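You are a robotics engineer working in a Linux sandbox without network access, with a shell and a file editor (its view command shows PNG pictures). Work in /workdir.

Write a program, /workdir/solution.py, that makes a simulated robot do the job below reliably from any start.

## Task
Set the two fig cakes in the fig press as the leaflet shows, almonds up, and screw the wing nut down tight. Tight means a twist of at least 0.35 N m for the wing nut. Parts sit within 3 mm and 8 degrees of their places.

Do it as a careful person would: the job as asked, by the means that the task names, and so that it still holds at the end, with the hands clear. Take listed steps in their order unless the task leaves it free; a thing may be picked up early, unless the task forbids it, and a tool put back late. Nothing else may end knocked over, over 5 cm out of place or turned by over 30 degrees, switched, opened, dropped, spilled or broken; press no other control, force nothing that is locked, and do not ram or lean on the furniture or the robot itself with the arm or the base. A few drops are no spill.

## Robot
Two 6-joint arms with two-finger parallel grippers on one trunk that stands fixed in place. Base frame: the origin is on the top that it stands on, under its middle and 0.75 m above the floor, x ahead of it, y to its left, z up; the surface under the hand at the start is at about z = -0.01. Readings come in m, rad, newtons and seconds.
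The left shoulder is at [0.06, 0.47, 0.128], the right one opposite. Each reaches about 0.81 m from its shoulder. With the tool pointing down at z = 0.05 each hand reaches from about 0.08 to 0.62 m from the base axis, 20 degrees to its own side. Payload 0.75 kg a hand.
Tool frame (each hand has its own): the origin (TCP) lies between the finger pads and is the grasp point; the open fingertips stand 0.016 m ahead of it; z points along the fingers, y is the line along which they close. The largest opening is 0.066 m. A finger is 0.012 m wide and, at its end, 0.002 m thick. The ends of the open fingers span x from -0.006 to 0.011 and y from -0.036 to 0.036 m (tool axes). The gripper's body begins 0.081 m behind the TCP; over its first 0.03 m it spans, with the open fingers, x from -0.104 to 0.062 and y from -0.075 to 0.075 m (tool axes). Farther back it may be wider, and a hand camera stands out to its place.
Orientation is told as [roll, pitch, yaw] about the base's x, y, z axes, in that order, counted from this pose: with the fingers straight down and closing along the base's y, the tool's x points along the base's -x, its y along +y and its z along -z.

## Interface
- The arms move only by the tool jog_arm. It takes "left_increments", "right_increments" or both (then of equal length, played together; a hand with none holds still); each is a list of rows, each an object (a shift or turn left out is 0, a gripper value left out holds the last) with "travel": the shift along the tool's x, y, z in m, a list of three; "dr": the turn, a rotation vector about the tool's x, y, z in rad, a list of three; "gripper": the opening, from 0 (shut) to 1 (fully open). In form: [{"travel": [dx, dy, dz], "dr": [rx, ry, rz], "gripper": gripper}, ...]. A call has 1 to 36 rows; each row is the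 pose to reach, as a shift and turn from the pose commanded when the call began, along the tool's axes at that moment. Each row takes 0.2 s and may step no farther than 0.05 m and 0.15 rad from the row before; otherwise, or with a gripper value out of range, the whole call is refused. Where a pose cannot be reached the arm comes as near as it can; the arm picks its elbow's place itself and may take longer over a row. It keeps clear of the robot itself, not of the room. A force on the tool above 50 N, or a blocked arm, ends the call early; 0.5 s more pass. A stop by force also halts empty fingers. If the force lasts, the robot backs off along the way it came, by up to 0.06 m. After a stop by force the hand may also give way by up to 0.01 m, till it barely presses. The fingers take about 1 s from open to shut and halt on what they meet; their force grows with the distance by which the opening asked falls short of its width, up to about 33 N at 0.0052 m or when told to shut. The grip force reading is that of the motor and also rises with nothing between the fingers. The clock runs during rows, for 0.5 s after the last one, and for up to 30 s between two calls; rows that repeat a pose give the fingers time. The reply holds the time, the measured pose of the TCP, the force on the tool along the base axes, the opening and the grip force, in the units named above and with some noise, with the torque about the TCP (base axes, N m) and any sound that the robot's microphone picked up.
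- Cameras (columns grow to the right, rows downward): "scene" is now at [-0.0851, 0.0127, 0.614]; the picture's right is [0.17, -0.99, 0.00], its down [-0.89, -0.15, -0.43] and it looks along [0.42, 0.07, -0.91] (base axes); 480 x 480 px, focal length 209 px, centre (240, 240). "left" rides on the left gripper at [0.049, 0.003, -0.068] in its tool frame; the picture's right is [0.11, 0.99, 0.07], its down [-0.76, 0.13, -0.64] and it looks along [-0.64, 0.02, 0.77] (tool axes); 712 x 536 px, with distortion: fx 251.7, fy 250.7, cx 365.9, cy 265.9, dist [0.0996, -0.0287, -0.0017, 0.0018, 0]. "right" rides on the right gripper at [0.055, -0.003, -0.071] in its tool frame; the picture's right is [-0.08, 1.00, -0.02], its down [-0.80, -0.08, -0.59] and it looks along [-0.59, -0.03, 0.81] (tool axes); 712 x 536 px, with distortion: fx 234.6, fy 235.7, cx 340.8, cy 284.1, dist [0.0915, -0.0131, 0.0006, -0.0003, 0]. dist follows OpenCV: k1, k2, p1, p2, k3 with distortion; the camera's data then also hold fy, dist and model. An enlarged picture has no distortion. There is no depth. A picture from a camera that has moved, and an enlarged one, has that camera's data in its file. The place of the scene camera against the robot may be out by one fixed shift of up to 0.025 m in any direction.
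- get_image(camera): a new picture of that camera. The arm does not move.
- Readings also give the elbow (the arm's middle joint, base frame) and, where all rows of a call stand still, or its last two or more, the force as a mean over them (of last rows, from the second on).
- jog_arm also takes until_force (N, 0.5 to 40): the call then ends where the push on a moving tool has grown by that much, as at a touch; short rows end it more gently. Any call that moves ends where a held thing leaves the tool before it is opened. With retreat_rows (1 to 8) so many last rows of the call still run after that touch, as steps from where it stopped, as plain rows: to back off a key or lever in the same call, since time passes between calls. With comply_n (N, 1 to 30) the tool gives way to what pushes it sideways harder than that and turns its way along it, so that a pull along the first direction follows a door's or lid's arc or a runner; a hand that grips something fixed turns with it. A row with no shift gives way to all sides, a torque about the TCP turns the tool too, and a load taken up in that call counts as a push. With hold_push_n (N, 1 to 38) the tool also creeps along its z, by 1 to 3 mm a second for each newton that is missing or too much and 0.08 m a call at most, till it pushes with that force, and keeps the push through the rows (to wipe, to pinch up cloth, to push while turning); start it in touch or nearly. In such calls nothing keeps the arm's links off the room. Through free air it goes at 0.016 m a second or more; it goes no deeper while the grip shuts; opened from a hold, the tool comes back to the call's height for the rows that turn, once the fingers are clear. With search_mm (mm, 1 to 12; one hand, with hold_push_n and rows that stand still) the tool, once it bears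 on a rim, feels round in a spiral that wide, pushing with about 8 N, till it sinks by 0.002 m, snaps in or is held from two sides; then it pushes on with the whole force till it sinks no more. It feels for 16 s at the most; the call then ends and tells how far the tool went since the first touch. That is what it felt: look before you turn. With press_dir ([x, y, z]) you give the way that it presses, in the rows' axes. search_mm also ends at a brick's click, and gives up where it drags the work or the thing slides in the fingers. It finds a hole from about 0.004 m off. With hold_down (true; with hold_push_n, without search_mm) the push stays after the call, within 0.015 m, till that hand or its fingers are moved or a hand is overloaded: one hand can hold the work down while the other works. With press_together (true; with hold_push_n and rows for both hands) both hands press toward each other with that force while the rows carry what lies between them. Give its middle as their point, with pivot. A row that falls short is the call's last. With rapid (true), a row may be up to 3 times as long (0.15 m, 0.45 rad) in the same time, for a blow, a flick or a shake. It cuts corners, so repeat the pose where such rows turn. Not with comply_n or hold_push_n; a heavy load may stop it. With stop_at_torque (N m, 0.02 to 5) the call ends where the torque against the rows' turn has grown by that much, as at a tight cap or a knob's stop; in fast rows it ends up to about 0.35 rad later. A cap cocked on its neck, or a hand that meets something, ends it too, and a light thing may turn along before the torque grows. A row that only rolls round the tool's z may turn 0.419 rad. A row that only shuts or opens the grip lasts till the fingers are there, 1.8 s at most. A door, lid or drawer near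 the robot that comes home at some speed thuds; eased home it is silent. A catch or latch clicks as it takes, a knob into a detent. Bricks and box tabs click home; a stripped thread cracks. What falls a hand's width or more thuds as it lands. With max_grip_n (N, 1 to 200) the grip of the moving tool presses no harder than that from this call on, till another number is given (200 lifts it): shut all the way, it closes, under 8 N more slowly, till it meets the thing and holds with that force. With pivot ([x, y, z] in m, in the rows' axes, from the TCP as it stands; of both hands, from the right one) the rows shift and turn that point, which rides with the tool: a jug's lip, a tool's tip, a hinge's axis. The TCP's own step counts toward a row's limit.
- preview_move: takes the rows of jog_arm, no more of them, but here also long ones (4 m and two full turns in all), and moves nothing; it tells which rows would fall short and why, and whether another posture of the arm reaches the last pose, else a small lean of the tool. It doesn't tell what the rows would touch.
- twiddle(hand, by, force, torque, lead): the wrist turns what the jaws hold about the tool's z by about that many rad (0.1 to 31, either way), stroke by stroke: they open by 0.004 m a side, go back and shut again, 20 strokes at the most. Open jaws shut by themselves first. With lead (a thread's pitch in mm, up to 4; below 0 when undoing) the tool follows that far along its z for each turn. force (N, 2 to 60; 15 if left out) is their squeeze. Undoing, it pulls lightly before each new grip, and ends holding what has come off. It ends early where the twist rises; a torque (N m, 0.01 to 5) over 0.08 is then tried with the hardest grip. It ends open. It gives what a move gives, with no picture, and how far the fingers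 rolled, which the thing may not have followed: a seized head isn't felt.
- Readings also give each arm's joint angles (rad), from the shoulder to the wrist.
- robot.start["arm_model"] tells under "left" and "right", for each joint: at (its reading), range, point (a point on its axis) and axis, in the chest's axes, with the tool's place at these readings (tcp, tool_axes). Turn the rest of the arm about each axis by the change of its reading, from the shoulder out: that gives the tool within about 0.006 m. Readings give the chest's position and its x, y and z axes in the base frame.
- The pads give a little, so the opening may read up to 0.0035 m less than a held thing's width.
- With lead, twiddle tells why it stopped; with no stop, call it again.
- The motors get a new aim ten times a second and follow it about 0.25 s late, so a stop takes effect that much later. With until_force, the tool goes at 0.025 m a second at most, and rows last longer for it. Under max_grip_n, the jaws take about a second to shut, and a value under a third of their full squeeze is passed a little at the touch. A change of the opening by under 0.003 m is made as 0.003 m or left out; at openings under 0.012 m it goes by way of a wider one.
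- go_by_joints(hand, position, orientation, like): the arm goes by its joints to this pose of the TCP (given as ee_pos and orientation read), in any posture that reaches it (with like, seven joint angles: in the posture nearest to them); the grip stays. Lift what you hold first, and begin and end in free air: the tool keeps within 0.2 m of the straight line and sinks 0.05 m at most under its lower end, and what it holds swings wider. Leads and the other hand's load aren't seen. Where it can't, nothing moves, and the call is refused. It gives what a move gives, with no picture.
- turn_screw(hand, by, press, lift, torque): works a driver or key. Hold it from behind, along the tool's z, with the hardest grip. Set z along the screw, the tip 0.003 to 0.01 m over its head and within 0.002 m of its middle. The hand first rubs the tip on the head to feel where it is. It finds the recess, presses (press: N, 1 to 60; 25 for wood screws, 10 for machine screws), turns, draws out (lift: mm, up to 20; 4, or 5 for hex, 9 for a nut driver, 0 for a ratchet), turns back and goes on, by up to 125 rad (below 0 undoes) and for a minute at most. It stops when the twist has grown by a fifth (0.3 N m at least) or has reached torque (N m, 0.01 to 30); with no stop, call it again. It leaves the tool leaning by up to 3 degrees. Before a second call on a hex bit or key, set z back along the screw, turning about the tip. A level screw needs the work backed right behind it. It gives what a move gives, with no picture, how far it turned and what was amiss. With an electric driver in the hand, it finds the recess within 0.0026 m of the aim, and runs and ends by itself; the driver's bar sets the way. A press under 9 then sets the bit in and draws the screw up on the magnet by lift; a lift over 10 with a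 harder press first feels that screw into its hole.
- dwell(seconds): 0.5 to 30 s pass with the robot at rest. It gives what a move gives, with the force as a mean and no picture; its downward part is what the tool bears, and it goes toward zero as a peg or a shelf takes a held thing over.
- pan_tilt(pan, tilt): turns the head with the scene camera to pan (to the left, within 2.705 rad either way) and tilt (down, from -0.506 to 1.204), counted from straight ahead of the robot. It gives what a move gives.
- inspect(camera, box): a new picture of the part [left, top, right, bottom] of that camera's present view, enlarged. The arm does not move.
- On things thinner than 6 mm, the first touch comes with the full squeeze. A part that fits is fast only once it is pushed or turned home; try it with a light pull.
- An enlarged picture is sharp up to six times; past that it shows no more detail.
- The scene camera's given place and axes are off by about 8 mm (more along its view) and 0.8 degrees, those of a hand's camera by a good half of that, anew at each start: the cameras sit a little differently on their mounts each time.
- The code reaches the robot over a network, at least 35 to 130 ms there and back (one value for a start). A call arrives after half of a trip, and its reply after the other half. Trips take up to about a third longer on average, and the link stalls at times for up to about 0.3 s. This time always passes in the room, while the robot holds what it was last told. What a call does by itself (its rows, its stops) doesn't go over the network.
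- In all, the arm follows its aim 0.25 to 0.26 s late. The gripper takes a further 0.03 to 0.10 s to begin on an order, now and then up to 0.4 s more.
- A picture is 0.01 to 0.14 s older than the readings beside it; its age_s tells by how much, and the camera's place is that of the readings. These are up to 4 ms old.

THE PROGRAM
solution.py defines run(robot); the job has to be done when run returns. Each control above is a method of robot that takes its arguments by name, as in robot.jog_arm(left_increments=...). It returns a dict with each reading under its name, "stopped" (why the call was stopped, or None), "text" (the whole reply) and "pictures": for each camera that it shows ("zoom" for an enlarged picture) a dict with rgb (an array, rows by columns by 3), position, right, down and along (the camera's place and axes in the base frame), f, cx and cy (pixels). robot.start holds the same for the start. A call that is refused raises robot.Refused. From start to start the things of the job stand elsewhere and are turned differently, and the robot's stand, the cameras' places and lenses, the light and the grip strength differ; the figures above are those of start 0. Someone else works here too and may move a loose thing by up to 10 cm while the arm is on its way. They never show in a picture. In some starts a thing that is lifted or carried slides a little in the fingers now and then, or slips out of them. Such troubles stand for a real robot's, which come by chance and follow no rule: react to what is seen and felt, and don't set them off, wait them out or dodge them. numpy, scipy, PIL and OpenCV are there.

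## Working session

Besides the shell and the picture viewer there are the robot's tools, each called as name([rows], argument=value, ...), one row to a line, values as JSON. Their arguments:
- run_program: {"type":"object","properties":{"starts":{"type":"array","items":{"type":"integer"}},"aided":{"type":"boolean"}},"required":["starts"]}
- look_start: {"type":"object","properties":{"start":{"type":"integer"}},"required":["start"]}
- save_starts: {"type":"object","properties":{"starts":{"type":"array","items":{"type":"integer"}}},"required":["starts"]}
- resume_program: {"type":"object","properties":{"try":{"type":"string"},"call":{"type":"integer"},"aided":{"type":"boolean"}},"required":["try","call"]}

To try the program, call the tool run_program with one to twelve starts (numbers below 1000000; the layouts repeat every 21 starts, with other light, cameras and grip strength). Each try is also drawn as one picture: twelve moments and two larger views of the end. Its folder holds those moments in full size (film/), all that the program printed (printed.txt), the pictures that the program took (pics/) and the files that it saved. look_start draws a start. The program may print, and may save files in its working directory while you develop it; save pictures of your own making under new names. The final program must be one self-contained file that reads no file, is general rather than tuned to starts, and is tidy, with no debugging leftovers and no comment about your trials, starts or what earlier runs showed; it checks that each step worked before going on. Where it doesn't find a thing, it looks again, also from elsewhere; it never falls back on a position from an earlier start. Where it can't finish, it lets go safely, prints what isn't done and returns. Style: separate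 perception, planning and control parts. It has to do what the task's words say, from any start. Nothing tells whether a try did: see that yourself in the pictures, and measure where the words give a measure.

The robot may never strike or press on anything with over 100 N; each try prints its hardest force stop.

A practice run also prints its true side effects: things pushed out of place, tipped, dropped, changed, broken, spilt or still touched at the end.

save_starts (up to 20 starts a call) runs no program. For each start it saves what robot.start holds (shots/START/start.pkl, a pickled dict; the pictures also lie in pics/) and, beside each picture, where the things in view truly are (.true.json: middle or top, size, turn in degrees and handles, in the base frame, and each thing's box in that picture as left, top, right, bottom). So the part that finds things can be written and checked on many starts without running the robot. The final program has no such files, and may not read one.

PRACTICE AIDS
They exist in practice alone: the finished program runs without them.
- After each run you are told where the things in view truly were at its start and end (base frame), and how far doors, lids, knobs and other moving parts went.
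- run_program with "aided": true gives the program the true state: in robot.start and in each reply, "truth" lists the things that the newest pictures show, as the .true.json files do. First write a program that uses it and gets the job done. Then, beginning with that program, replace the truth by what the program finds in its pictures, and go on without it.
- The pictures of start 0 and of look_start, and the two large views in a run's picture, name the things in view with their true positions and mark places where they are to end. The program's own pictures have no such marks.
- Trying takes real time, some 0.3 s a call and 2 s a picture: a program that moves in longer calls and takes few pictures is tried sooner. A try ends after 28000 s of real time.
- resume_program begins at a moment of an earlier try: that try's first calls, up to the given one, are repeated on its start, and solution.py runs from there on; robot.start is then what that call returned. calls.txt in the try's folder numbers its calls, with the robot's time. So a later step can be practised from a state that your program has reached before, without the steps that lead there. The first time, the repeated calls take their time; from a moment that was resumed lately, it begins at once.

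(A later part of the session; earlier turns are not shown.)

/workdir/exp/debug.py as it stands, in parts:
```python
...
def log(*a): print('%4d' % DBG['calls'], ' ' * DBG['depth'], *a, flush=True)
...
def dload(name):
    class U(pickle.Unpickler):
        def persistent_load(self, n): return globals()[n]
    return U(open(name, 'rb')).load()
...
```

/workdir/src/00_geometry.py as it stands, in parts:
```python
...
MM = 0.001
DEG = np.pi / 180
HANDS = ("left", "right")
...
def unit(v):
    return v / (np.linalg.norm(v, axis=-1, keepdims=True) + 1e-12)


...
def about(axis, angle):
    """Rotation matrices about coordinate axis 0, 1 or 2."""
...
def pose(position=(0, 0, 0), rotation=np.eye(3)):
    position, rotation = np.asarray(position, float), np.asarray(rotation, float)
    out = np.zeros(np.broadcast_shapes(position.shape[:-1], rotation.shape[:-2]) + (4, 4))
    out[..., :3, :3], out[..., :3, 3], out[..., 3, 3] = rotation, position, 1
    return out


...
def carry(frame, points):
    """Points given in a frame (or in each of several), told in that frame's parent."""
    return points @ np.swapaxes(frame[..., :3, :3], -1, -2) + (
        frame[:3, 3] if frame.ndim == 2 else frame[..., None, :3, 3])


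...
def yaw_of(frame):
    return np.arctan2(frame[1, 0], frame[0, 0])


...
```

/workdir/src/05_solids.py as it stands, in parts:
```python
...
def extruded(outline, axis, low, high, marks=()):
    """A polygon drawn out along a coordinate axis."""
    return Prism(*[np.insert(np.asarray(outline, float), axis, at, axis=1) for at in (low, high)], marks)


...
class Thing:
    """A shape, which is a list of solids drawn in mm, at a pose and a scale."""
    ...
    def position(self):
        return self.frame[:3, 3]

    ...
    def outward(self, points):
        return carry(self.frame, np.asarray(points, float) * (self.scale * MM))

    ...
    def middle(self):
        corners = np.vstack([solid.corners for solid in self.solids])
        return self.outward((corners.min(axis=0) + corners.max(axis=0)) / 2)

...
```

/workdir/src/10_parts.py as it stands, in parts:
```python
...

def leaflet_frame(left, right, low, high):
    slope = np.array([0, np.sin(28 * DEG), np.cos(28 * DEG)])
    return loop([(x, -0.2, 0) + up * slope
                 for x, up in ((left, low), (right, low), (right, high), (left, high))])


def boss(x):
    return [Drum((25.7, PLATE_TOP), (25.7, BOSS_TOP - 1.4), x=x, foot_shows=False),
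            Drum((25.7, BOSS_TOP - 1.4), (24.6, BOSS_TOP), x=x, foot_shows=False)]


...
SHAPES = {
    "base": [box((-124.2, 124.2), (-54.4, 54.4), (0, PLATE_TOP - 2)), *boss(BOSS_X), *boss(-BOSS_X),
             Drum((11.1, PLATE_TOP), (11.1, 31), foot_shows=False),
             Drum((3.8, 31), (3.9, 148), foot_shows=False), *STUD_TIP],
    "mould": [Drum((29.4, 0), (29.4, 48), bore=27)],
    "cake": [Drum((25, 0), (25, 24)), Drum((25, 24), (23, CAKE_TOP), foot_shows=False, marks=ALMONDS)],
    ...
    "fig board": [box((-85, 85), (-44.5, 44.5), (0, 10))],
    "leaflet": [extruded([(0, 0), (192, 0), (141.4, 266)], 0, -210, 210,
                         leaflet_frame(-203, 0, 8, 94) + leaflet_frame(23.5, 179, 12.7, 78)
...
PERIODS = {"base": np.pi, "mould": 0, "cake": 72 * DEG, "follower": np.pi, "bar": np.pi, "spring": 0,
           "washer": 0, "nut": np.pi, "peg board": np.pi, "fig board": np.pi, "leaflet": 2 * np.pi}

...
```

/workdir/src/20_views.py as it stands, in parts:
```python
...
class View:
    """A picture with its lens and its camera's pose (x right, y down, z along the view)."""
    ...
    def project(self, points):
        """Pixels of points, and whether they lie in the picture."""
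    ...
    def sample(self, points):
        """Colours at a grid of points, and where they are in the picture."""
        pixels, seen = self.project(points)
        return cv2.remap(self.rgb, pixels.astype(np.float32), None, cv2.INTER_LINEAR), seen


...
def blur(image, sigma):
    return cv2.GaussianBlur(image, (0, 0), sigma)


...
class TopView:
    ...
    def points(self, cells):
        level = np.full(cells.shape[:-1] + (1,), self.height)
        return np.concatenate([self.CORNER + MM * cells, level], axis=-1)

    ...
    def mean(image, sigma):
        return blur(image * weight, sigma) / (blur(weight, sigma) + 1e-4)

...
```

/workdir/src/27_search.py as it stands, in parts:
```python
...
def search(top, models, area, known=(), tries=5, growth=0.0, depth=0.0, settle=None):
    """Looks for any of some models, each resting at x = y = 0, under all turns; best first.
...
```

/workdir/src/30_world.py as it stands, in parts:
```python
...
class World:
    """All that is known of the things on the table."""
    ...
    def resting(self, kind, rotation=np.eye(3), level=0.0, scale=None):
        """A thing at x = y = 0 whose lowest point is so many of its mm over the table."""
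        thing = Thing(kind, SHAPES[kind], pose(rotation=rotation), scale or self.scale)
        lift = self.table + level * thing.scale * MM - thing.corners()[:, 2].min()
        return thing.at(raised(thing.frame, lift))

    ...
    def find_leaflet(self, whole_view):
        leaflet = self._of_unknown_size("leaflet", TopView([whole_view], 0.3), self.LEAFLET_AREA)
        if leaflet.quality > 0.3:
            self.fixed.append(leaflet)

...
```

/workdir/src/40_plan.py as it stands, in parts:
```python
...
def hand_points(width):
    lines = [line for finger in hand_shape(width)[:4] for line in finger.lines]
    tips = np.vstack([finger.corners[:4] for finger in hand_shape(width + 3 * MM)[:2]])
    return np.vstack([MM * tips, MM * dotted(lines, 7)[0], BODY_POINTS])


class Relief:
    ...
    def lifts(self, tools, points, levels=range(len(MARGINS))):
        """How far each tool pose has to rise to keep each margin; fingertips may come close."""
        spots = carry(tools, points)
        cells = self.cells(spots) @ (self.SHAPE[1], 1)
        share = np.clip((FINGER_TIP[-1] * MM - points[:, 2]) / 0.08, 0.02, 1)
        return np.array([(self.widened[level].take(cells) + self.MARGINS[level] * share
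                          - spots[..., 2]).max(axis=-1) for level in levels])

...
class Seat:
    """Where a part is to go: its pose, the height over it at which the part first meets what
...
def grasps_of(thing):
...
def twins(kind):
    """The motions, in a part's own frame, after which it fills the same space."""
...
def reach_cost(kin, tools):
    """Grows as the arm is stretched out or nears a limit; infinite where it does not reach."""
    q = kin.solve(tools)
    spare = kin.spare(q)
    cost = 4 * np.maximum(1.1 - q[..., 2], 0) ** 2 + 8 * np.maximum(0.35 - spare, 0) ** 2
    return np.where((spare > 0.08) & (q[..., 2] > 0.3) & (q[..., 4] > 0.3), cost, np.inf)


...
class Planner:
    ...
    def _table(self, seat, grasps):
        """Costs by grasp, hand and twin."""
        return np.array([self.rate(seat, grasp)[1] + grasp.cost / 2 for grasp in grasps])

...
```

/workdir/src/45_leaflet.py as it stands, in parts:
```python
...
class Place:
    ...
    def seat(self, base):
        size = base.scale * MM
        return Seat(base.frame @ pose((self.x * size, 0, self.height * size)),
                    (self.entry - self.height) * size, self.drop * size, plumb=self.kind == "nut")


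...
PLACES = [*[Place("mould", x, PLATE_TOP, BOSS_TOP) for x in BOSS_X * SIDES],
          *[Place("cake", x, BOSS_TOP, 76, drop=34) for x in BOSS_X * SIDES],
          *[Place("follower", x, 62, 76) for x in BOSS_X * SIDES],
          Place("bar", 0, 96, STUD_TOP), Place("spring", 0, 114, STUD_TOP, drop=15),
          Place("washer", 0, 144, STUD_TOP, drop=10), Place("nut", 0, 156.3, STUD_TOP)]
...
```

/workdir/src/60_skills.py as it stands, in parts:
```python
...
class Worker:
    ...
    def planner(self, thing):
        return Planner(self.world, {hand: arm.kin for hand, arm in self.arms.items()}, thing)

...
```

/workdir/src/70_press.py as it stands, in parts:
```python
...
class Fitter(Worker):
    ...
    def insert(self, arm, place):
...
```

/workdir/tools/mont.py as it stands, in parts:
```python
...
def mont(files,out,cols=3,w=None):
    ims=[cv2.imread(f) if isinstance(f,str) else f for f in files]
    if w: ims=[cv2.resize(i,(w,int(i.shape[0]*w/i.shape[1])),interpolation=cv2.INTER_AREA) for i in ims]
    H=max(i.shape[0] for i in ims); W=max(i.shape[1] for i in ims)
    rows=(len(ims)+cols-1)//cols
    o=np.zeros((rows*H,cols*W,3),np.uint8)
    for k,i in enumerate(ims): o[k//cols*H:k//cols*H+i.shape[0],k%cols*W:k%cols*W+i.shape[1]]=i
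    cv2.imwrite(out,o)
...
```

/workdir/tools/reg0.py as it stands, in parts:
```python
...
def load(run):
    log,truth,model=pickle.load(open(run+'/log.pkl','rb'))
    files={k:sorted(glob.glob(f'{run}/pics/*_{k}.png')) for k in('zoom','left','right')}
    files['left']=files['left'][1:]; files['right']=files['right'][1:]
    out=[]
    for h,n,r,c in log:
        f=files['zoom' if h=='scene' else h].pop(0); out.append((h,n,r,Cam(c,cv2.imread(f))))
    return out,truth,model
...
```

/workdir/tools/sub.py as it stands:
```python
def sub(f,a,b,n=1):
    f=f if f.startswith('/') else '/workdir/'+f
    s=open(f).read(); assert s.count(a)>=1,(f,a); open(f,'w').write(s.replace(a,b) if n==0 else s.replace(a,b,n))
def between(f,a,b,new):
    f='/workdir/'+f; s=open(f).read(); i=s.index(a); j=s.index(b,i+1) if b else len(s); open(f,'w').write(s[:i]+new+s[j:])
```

```bash
cd /workdir && cat > /tmp/a.py <<'E'
exec(open('/workdir/tools/load.py').read())
job,_,_=dload('/workdir/runs/031_start10/ck_522.pkl'); w=job.world
thing=[t for t in w.loose if t.kind=='bar'][0]; seat=PLACES[6].seat(w.base)
P=job.planner(thing); G=grasps_of(thing)
tk=P._table(Seat(thing.frame),G); pt=P._table(seat,G)
print('taking',tk.min(axis=(0,2)),'putting',pt.min(axis=(0,2)))
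for g,a,b in list(zip(G,tk,pt))[:9]:
    tools=seat.frame@P.twins@g.frame
    print(np.degrees(np.arcsin(g.frame[2,0])).round(), a.min(axis=1), b.min(axis=1), 'lifts',P.relief.lifts(tools[:2],hand_points(g.opening))[0]/MM, [reach_cost(P.arms[h],tools[:2]) for h in HANDS])
    tools=thing.frame@P.twins@g.frame
    print('      take lifts',P.relief.lifts(tools[:2],hand_points(g.opening))[0]/MM)
E
OMP_NUM_THREADS=1 python3 /tmp/a.py; awk '$1>=770 && $1<=870' runs/031_start43/out.txt | cut -c1-330
```

```text
taking [inf inf] putting [1.1 1.4]
-40.0 [inf inf] [2.6 2.6] lifts [-18.9 -18.2] [array([inf,  0.]), array([ 0., inf])]
      take lifts [196.9 207.7]
-30.0 [inf inf] [1.9 1.9] lifts [-29.9 -18.1] [array([0.9, 0. ]), array([ 0., inf])]
      take lifts [191.5 204.7]
-20.0 [inf inf] [1.4 1.4] lifts [-14.8 -12. ] [array([0.1, 0. ]), array([ 0., inf])]
      take lifts [186.7 194.9]
-10.0 [inf inf] [1.1 1.4] lifts [-9.9 -8.5] [array([0., 0.]), array([ 0., inf])]
      take lifts [183.  188.8]
0.0 [inf inf] [1.1 2.6] lifts [-7.2 -8.5] [array([0., 0.]), array([0.1, inf])]
      take lifts [183.1 184.7]
10.0 [inf inf] [1.2 inf] lifts [-9.3 -7.9] [array([0., 0.]), array([0.8, inf])]
      take lifts [195.6 185.4]
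20.0 [inf inf] [1.4 inf] lifts [-37.6 -31.7] [array([0. , 0.2]), array([inf, inf])]
      take lifts [199.2 189. ]
30.0 [inf inf] [1.9 inf] lifts [-17.6 -20. ] [array([0., 1.]), array([inf, inf])]
      take lifts [211.1 206.2]
40.0 [inf inf] [2.6 inf] lifts [-23.7 -28.4] [array([ 0., inf]), array([inf, 0.4])]
      take lifts [227.9 214. ]
 774   fit#101 washer q=0.76 d=[ 0.5 -0.8 -1.8] r=[ 0.1  0.2 -0. ]
 774   holds washer True [ 0.5 -0.8 -1.8] tilt 0.1 spin 29.9
 774  fill ======== nut 0  t=984 cpu=89
 774   next_move -> right cost 3.1 lean 0 w 20.0 to [120.  -24.   -8.8]
 783   fit#102 nut q=0.09 d=[0.2 6.  2.7] r=[ 0.  0. -7.]
 783   fit#103 nut q=0.12 d=[-3.9 14.9  4.4] r=[6.7 2.2 3.5]
 783   TROUBLE the nut is not where it was expected 
 783   recover 
 801  recover -> scale 1.001 table -8.8 leaflet [630 124 115] t0 q0.53, fig board [ 197 -202   -4] t0 q0.64, peg board [300 409  -5] t0 q0.59, pegs [292 441   7] t0 q0.00, nut [ 493 -548    5] t0 q0.55, base [209 141  74] t0 q0.60, mould [194 208  43] t0 q0.68, mould [223  72  43] t0 q0.75, cake [194 209  40] t1 q0.58, cake [221
 801  fill ======== nut 0  t=1030 cpu=106
 801   next_move -> right cost 3.1 lean 0 w 20.0 to [120.  -24.   -8.8]
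 808   fit#104 nut q=0.09 d=[0.5 4.8 1. ] r=[ 0.  0. -6.]
 808   fit#105 nut q=0.13 d=[-3.7 20.8  8.6] r=[11.4  2.7 12.7]
 808   TROUBLE the nut is not where it was expected 
 808   recover 
 826  recover -> scale 1.001 table -8.8 leaflet [630 124 115] t0 q0.53, fig board [ 197 -202   -4] t0 q0.64, peg board [300 409  -5] t0 q0.59, pegs [292 441   7] t0 q0.00, nut [ 494 -548    4] t0 q0.55, base [209 141  74] t0 q0.60, mould [194 208  43] t0 q0.68, mould [223  72  43] t0 q0.75, cake [194 209  40] t1 q0.58, cake [221
 826  fill ======== nut 0  t=1077 cpu=123
 826   next_move -> right cost 3.1 lean 0 w 20.0 to [120.  -24.   -8.8]
 833   fit#106 nut q=0.10 d=[-1.6  7.9  2.7] r=[ 0.   0.  -5.5]
 833   fit#107 nut q=0.09 d=[-3.9 21.9  6.7] r=[ 1.5 -5.1  8. ]
 833   TROUBLE the nut is not where it was expected 
 833   recover 
 851  recover -> scale 1.001 table -8.8 leaflet [630 124 115] t0 q0.53, fig board [ 197 -202   -4] t0 q0.64, peg board [300 409  -5] t0 q0.59, pegs [292 441   7] t0 q0.00, nut [328 330  10] t0 q0.55, base [209 141  74] t0 q0.60, mould [194 208  43] t0 q0.68, mould [223  72  43] t0 q0.75, cake [194 209  40] t1 q0.58, cake [221  7
 851  fill ======== nut 0  t=1123 cpu=139
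 851   next_move -> left cost 1.0 lean 0 w 20.0 to [208.8 140.6 147.1]
 858   fit#108 nut q=0.61 d=[-1.3 -0.9  2. ] r=[0. 0. 0.]
 858   next_move -> left cost 1.0 lean 0 w 20.0 to [208.8 140.6 147.1]
 861   fit#109 nut q=0.58 d=[ 0.1 -0.2  0. ] r=[0. 0. 0.]
 861   fit#110 nut q=0.58 d=[ 0.1 -0.2  0. ] r=[0. 0. 0.]
```

```bash
cd /workdir && cat tools/mont.py; python3 - <<'E'
import cv2,numpy as np
ims=[cv2.imread('/workdir/runs/031_start61/f%03d.jpg'%n) for n in (66,73)]
cv2.imwrite('/tmp/m.png',np.vstack(ims))
E
```

```text
import sys, cv2, numpy as np
def mont(files,out,cols=3,w=None):
    ims=[cv2.imread(f) if isinstance(f,str) else f for f in files]
    if w: ims=[cv2.resize(i,(w,int(i.shape[0]*w/i.shape[1])),interpolation=cv2.INTER_AREA) for i in ims]
    H=max(i.shape[0] for i in ims); W=max(i.shape[1] for i in ims)
    rows=(len(ims)+cols-1)//cols
    o=np.zeros((rows*H,cols*W,3),np.uint8)
    for k,i in enumerate(ims): o[k//cols*H:k//cols*H+i.shape[0],k%cols*W:k%cols*W+i.shape[1]]=i
    cv2.imwrite(out,o)
if __name__=='__main__':
    mont(sys.argv[4:],sys.argv[1],int(sys.argv[2]),int(sys.argv[3]) or None)
```

View /tmp/m.png

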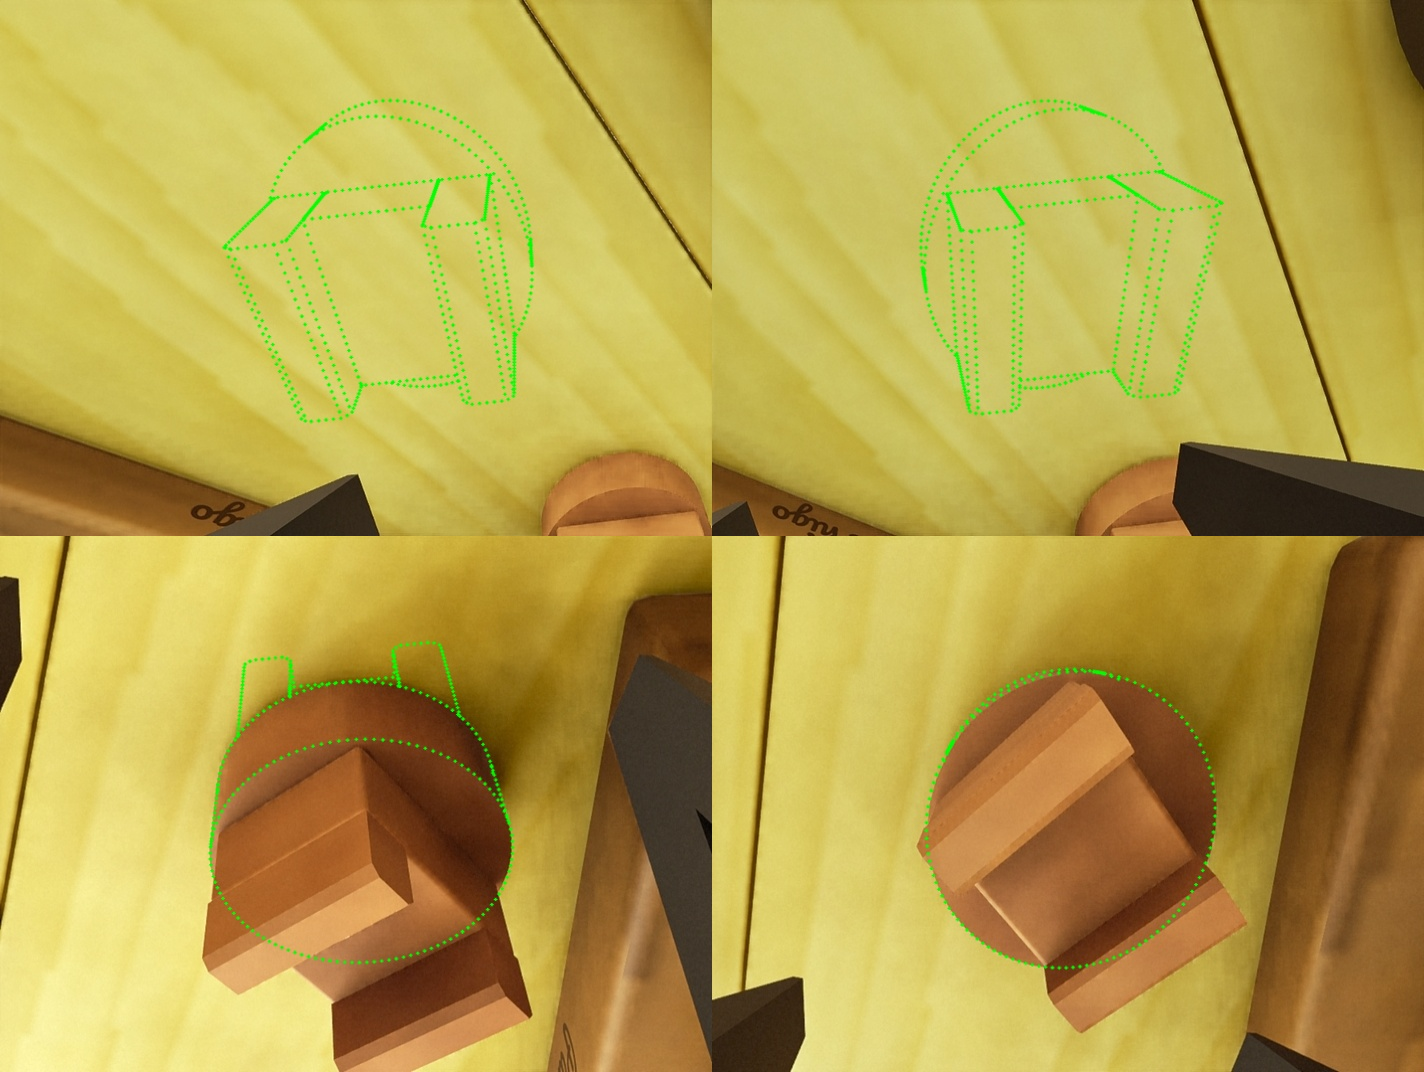

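```bash
cd /workdir && ls shots | tr '\n' ' '; ls shots/10/pics; python3 -c "
import json;d=json.load(open('/workdir/shots/10/pics/000_scene.true.json'));print(str(d)[:700])"; cat > tools/past.py <<'E'
import re,glob,json,sys,numpy as np
NAMES={'press base':'base','steel mould':'mould','fig cake':'cake','wooden follower':'follower','press bar':'bar','press spring':'spring','brass washer':'washer','wing nut':'nut'}
def truth(n):
    out=[]
    for f in glob.glob('/workdir/shots/%d/pics/*.true.json'%(n%21)):
        d=json.load(open(f)); d=d if isinstance(d,list) else d['things']
        for t in d:
            k=NAMES.get(t['name'],t['name']); c=np.array(t['centre'])*1000
            if not any(k==a and np.linalg.norm(c-b)<5 for a,b in out): out.append((k,c))
    return out
def wrong(n,things):
    T=truth(n); out=[]
    for k,p,q in things:
        d=[np.linalg.norm((p-c)[:2]) for a,c in T if a==k]
        if d and min(d)>30: out.append('%s %s q%.2f off %.0f'%(k,np.round(p).astype(int),q,min(d)))
    for k in {a for a,c in T}-{k for k,p,q in things}-{'stoneware crock'}: out.append('no '+k)
    return out
if __name__=='__main__':
    for f in sorted(glob.glob('/workdir/runs/0[2-9]*/out.txt')):
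        l=[l for l in open(f) if 'prepare ->' in l]
        if not l: continue
        n=int(re.search(r'start(\d+)',f).group(1))
        things=[(k.strip(),np.array(p.split(),float),float(q)) for k,p,q in re.findall(r'([a-z ]+) \[([-\d ]+)\] t\d+ q([\d.]+)',l[0])]
        print(f.split('/')[-2],wrong(n,things),'leaflet q',[q for k,p,q in things if k=='leaflet'])
E
python3 tools/past.py
```

```text
0 1 10 1050 1051 1052 1053 1054 11 12 13 14 15 16 17 18 19 2 21 22 23 24 25 26 27 28 29 3 30 4 42 43 44 45 46 5 6 7 8 9 000_left.json
000_left.png
000_left.true.json
000_right.json
000_right.png
000_right.true.json
000_scene.json
000_scene.png
000_scene.true.json
{'time_s': 0.0, 'things': [{'name': 'press base', 'centre': [0.139, 0.027, 0.082], 'size': [0.268, 0.118, 0.18], 'yaw': -103.0, 'tilt': 0, 'foot_top_z': [-0.007, 0.172], 'box': [183, 227, 268, 275]}, {'name': 'steel mould', 'centre': [0.18, 0.3, 0.018], 'size': [0.063, 0.063, 0.051], 'yaw': -85.0, 'tilt': 0, 'foot_top_z': [-0.007, 0.044], 'box': [133, 230, 159, 253]}, {'name': 'fig cake', 'centre': [0.311, 0.316, 0.018], 'size': [0.054, 0.054, 0.03], 'yaw': -24.0, 'tilt': 0, 'foot_top_z': [0.003, 0.033], 'box': [138, 202, 156, 218]}, {'name': 'wooden follower', 'centre': [0.289, -0.062, 0.017], 'size': [0.055, 0.055, 0.049], 'yaw': -146.0, 'tilt': 0, 'foot_top_z': [-0.007, 0.042], 'box': [24
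026_start11 [] leaflet q [0.49]
026_start3 ['peg board [330 205   1] q0.39 off 42', 'spring [329 151  20] q0.47 off 174'] leaflet q [0.48]
026_start6 [] leaflet q [0.5]
026_start7 [] leaflet q [0.52]
027_start11 [] leaflet q [0.49]
027_start12 [] leaflet q [0.49]
027_start13 ['leaflet [632 401 137] q0.60 off 91'] leaflet q [0.6]
027_start14 [] leaflet q [0.5]
027_start15 [] leaflet q [0.6]
027_start3 [] leaflet q [0.48]
030_start14 [] leaflet q [0.5]
030_start16 [] leaflet q [0.47]
030_start17 ['leaflet [588 105 117] q0.47 off 404'] leaflet q [0.47]
030_start18 [] leaflet q [0.58]
030_start21 [] leaflet q [0.49]
030_start23 [] leaflet q [0.5]
030_start25 [] leaflet q [0.49]
030_start26 [] leaflet q [0.5]
030_start40 [] leaflet q [0.52]
031_start10 ['leaflet [ 537 -162  130] q0.51 off 435'] leaflet q [0.51]
031_start34 [] leaflet q [0.54]
031_start43 ['leaflet [630 124 115] q0.53 off 415', 'nut [ 486 -540   12] q0.54 off 886'] leaflet q [0.53]
031_start48 ['base [350  80  75] q0.54 off 88'] leaflet q [0.48]
031_start49 [] leaflet q [0.51]
031_start50 [] leaflet q [0.49]
031_start55 [] leaflet q [0.61]
031_start61 [] leaflet q [0.54]
031_start9 [] leaflet q [0.58]
```

```bash
cd /workdir && python3 - <<'E'
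import cv2,sys,glob
sys.path.insert(0,'tools'); from mont import mont
F=['shots/%d/pics/000_scene.png'%n for n in list(range(20))]+['runs/031_start%d/pics/000_scene.png'%n for n in (43,61,55,48)]
import os
F=[f if os.path.exists(f) else sorted(glob.glob(os.path.dirname(f)+'/*scene.png'))[0] for f in F]
mont([cv2.imread(f)[40:330,20:460] for f in F],'/tmp/m.png',4,400)
E
```

```text
(no output)
```

View /tmp/m.png

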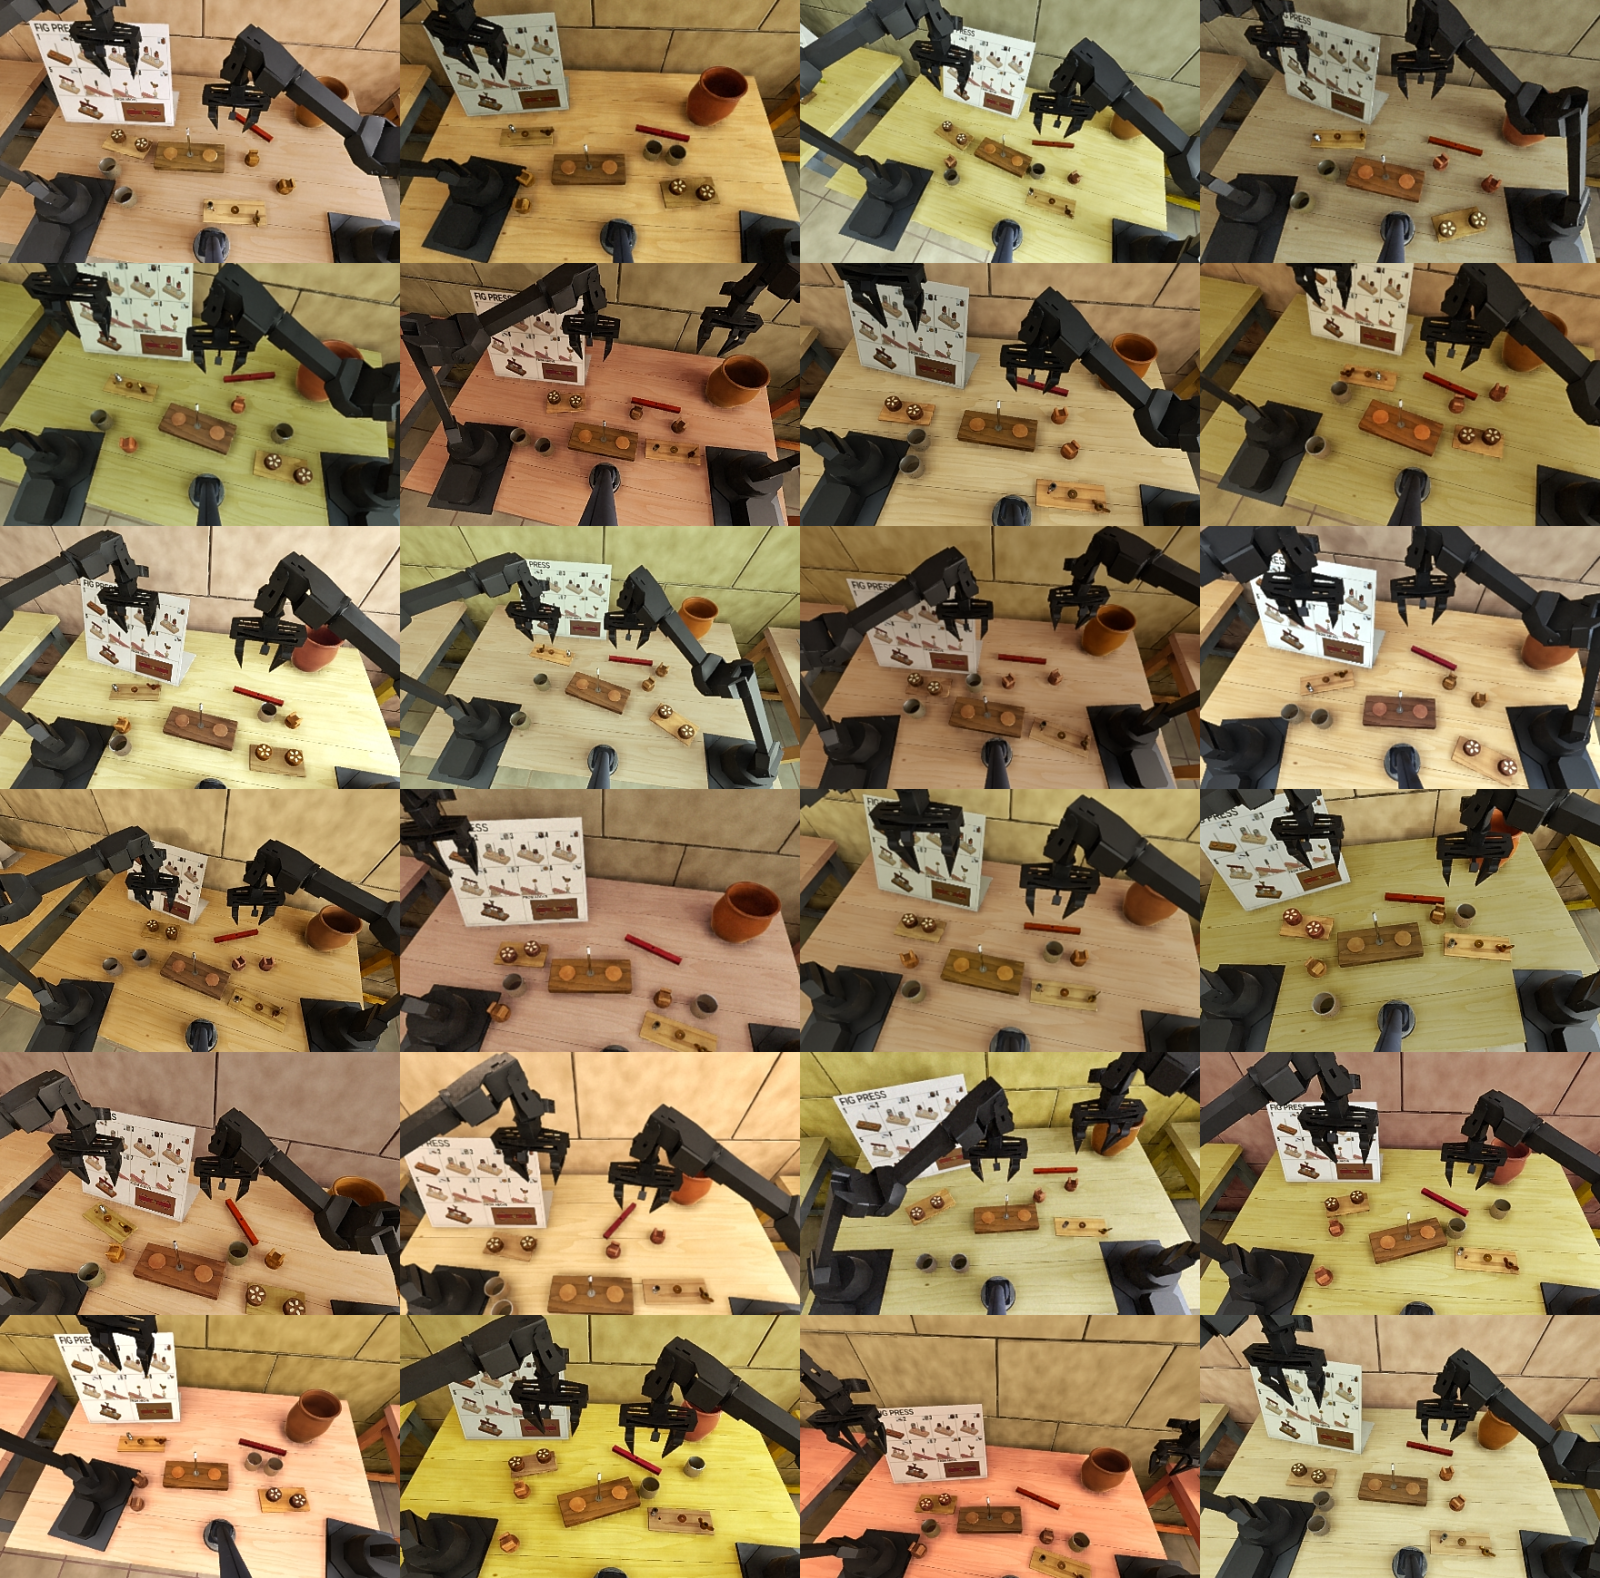

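```bash
cd /workdir && cat > tools/wholes.py <<'E'
exec(open('/workdir/tools/load.py').read())
out={}
for d in sorted(glob.glob('/workdir/runs/0[23][0-9]_start*')):
    run=os.path.basename(d); cks=sorted(glob.glob(d+'/ck_*.pkl'),key=lambda f:int(f.split('_')[-1][:-4]) if f.split('_')[-1][:-4].isdigit() else 1e9)
    if int(run[:3])<26 or not cks or 'prepare ->' not in open(d+'/out.txt').read(): continue
    try: job,_,_=dload(cks[0])
    except Exception as e: print(run,e); continue
    L=[t for t in job.world.fixed if t.kind=='leaflet'][0]
    out[run]=(job.cameras.lenses['scene'],job.cameras.calibration.scene_camera,job.world.table,L.frame,L.scale)
    pickle.dump((out[run][1],out[run][2]),open(d+'/cal.pkl','wb'))
pickle.dump(out,open('/workdir/runs/wholes.pkl','wb')); print(len(out))
E
OMP_NUM_THREADS=1 python3 tools/wholes.py; cat > /tmp/a.py <<'E'
exec(open('/workdir/tools/load.py').read())
sys.path.insert(0,'tools'); from mont import mont
W=pickle.load(open('runs/wholes.pkl','rb')); ims=[]
for run,(p,cam,table,F,s) in W.items():
    if run in('027_start13','030_start17','031_start10','031_start43'): continue
    v=View(p,cam); L=Thing('leaflet',SHAPES['leaflet'],F,s)
    up,x=np.mgrid[340:-40:-1,-250:250]; pts=np.stack([x,up*np.sin(28*DEG),up*np.cos(28*DEG)],-1)
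    ims.append(v.sample(L.outward(pts))[0][...,::-1].copy()); print(run,round(s,3),F[:3,3]/MM,round(yaw_of(F)/DEG))
m=np.mean(ims,axis=0).astype(np.uint8)
cv2.imwrite('/tmp/m.png',cv2.resize(m,None,fx=2,fy=2))
E
OMP_NUM_THREADS=1 python3 /tmp/a.py
```

```text
28
026_start11 1.008 [405.3 293.6  -1. ] -108
026_start3 0.967 [480.6 320.8  -1.4] -111
026_start6 1.045 [436.9 476.4  -9.3] -95
026_start7 0.937 [496.1 359.1  -5.1] -92
027_start11 1.009 [405.4 293.6  -1.2] -108
027_start12 0.935 [580.6 252.1  -7.8] -113
027_start14 0.974 [486.9 382.   -6.9] -98
027_start15 0.931 [453.1 370.4  -1.8] -68
027_start3 0.966 [480.  320.4  -1.3] -111
030_start14 0.976 [487.4 382.7  -7.6] -98
030_start16 1.07 [460.4 335.4  -7. ] -105
030_start18 1.007 [498.9 257.6   1.7] -74
030_start21 1.091 [430.7 443.1 -11.3] -84
030_start23 0.99 [573.8 299.5 -11.4] -97
030_start25 1.049 [510.2 326.2  -6.7] -91
030_start26 0.982 [411.9 338.6  -7.2] -93
030_start40 0.958 [515.7 401.4 -13.4] -84
031_start34 1.064 [458.8 363.3 -11.4] -79
031_start48 1.047 [437.9 475.6  -9.5] -95
031_start49 0.936 [496.7 358.8  -4.6] -93
031_start50 1.036 [421.7 406.9  -7.4] -100
031_start55 1.061 [458.6 363.5 -11. ] -80
031_start61 0.958 [515.8 401.6 -13.2] -84
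031_start9 0.977 [576.4 286.1  -1.8] -86
```

View /tmp/m.png

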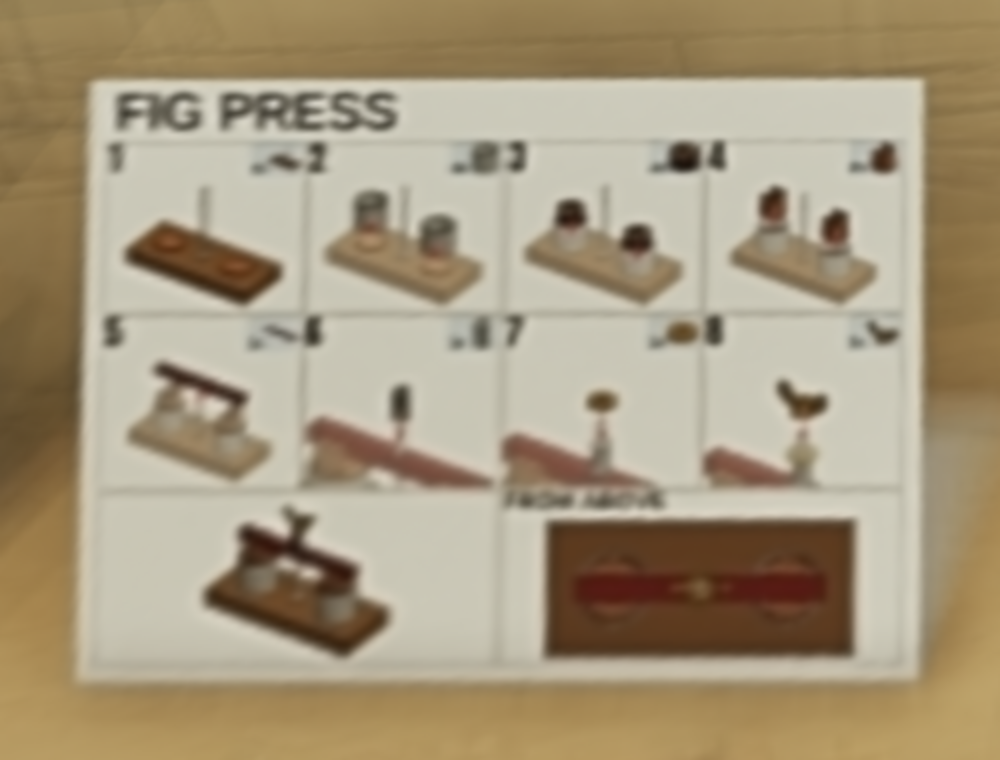

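```bash
cd /workdir && cp -r src src_bak_031 && python3 - <<'E'
exec(open('tools/sub.py').read())
between('src/10_parts.py','def leaflet_frame','def boss','''def on_leaflet(x, up):
    return np.stack([x, up * np.sin(28 * DEG), up * np.cos(28 * DEG)], axis=-1)


def leaflet_print():
    """Points on and around the leaflet's face, and whether there is white paper at each."""
    x, up = np.mgrid[-245:246:14, -35:340:14].reshape(2, -1)
    sheet, *drawings = [(left < x) & (x < right) & (low < up) & (up < high) for left, right, low, high in (
        (-210, 210, 0, 301), (23, 179, 13, 78), (-140, -62, 22, 72), (-183, -113, 193, 225), (-97, 60, 97, 115))]
    return on_leaflet(x, up), sheet & ~np.any(drawings, axis=0)


''')
sub('src/10_parts.py','''def on_leaflet(x, up):
    return np.stack([x, up * np.sin(28 * DEG), up * np.cos(28 * DEG)], axis=-1)


''','')
sub('src/10_parts.py','return on_leaflet(x, up), sheet','return np.column_stack([x, up * np.sin(28 * DEG), up * np.cos(28 * DEG)]), sheet')
between('src/10_parts.py','    "leaflet": [extruded','}\n','''    "leaflet": [extruded([(0, 0), (192, 0), (141.4, 266)], 0, -210, 210)],
''')
s=open('src/27_search.py').read()
s+='''def search_print(view, model, points, white, area):
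    """Looks for a printed thing that faces the robot, by how well a picture's blue goes with its white points."""
    blue, pattern, rng = np.log(view.rgb[..., 2] + 20.0), unit(white - white.mean()), np.random.default_rng(0)
    strides = np.array([20 * MM, 20 * MM, 10 * DEG, 0.05])

    def likeness(guesses, image):
        frames = pose(np.insert(guesses[:, :2], 2, model.position[2], axis=1),
                      about(2, guesses[:, 2]) * guesses[:, 3, None, None])
        pixels = np.clip(view.project(carry(frames, points * MM))[0] + 0.5, 0, view.size - 1).astype(int)
        shades = image[pixels[..., 1], pixels[..., 0]]
        return unit(shades - shades.mean(axis=1, keepdims=True)) @ pattern

    spans = zip([*area[0], -140 * DEG, 1.0], [*area[1], -39 * DEG, 1.01], strides)
    guesses = np.mgrid[[slice(*span) for span in spans]].reshape(4, -1).T
    for sigma, kept in ((2.5, 30), (1.5, 10), (1.0, 3), (0.7, 1), (0.7, 1)):
        image = blur(blue, sigma)
        scores = np.concatenate([likeness(some, image) for some in np.array_split(guesses, len(guesses) // 300)])
        best = guesses[np.argsort(-scores)[:kept]]
        guesses = np.resize(best, (1500, 4)) + rng.normal(size=(1500, 4)) * strides * sigma / 4
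    x, y, yaw, scale = best[0]
    return replace(model, frame=pose((x, y, model.position[2]), about(2, yaw)), scale=scale, quality=scores.max())


'''
open('src/27_search.py','w').write(s)
between('src/30_world.py','        leaflet = self._of_unknown_size','            self.fixed.append(leaflet)','''        leaflet = search_print(whole_view, self.resting("leaflet"), *leaflet_print(), self.LEAFLET_AREA)
        if leaflet.quality > 0.4:
''')
sub('src/10_parts.py',', "leaflet": 2 * np.pi}','}')
E
cat > /tmp/a.py <<'E'
exec(open('/workdir/tools/load.py').read())
sys.path.insert(0,'tools'); from past import truth
W=pickle.load(open('runs/wholes.pkl','rb'))
for run,(p,cam,table,F,s) in W.items():
    w=World(table); t=time.time(); L=search_print(View(p,cam), w.resting("leaflet"), *leaflet_print(), w.LEAFLET_AREA)
    c=[c for k,c in truth(int(run.split('start')[1])) if k=='leaflet'][0]
    print(run,'q %.2f'%L.quality,'scale %.3f/%.3f'%(L.scale,s),(L.position-F[:3,3])/MM,round((yaw_of(L.frame)-yaw_of(F))/DEG,1),'vs truth',(L.middle()/MM-c)[:2],'%.1fs'%(time.time()-t))
E
OMP_NUM_THREADS=1 python3 /tmp/a.py
```

```text
026_start11 q 0.77 scale 1.029/1.008 [ 1.4  3.4 -3. ] -1.0 vs truth [ 3.2 -0.6] 2.0s
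026_start3 q 0.66 scale 0.978/0.967 [ 2.7  4.3 -1.7] -0.3 vs truth [ 3.5 -0.5] 2.2s
026_start6 q 0.60 scale 1.056/1.045 [-4.6  2.6  2. ] -0.1 vs truth [-2.6  8.4] 2.2s
026_start7 q 0.80 scale 0.947/0.937 [-0.2  2.1  1. ] 0.7 vs truth [2.8 3.5] 2.2s
027_start11 q 0.78 scale 1.026/1.009 [ 3.2  3.1 -2.8] -0.6 vs truth [ 5.1 -0.1] 2.1s
027_start12 q 0.66 scale 0.936/0.935 [1.5 1.6 0.6] 0.6 vs truth [12.  -8.7] 2.2s
027_start13 q 0.77 scale 1.055/1.087 [-278.   -57.9    0.9] -180.2 vs truth [12.8  0.1] 2.2s
027_start14 q 0.69 scale 0.983/0.974 [ 1.3  4.1 -0.8] -0.2 vs truth [7.6 1. ] 2.4s
027_start15 q 0.77 scale 0.938/0.931 [0.5 2.1 0.2] -0.0 vs truth [9.3 1.7] 2.4s
027_start3 q 0.66 scale 0.982/0.966 [ 0.9  3.1 -1.8] -0.5 vs truth [ 1.3 -2.7] 2.5s
030_start14 q 0.69 scale 0.991/0.976 [-2.3  3.6 -0.6] 0.2 vs truth [5.5 1.8] 2.5s
030_start16 q 0.65 scale 1.078/1.070 [ 3.4  5.  -1.3] -0.9 vs truth [1.4 5.5] 2.4s
030_start17 q 0.61 scale 1.023/0.948 [-342.8  352.7    2.5] -181.4 vs truth [5.6 1.9] 2.4s
030_start18 q 0.82 scale 1.022/1.007 [ 3.1  4.  -3.1] -0.3 vs truth [5.5 4. ] 2.2s
030_start21 q 0.72 scale 1.111/1.091 [-5.3 -0.5  1.5] -1.0 vs truth [4.7 1.2] 2.0s
030_start23 q 0.72 scale 0.997/0.990 [-0.5  1.3  1.3] 0.1 vs truth [8.3 0.7] 2.2s
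030_start25 q 0.83 scale 1.061/1.049 [-5.3 -1.9  2.5] -0.1 vs truth [-1.3  1.3] 2.3s
030_start26 q 0.71 scale 0.989/0.982 [-1.4  2.9  0.3] -0.6 vs truth [7.3 4.1] 2.3s
030_start40 q 0.83 scale 0.960/0.958 [-2.6  1.8  3.8] 0.0 vs truth [9.8 1.2] 2.1s
031_start10 q 0.78 scale 1.042/1.037 [-251.3  466.2    0.9] -180.2 vs truth [13.7  2.8] 2.1s
031_start34 q 0.84 scale 1.070/1.064 [-6.6  1.7  4.5] -1.3 vs truth [10.5 -0.4] 2.2s
031_start43 q 0.62 scale 0.998/0.931 [-312.2  350.6    0.2] -173.4 vs truth [15.   0.2] 2.2s
031_start48 q 0.60 scale 1.054/1.047 [-4.   1.2  2.3] -0.7 vs truth [-1.3  5.1] 2.3s
031_start49 q 0.70 scale 0.941/0.936 [ 0.5 -0.4  0.8] 0.7 vs truth [ 3.5 -0.1] 2.3s
031_start50 q 0.71 scale 1.048/1.036 [-1.4  2.9  0.8] -0.1 vs truth [2.4 5.4] 2.2s
031_start55 q 0.70 scale 1.063/1.061 [-3.8  1.9  4.1] 0.2 vs truth [12.1  2.1] 2.3s
031_start61 q 0.82 scale 0.953/0.958 [-0.6  0.   3.7] 0.4 vs truth [11.3 -0. ] 2.2s
031_start9 q 0.74 scale 0.983/0.977 [ 0.8  3.2 -0.3] 0.5 vs truth [ 5.3 10.5] 2.2s
```

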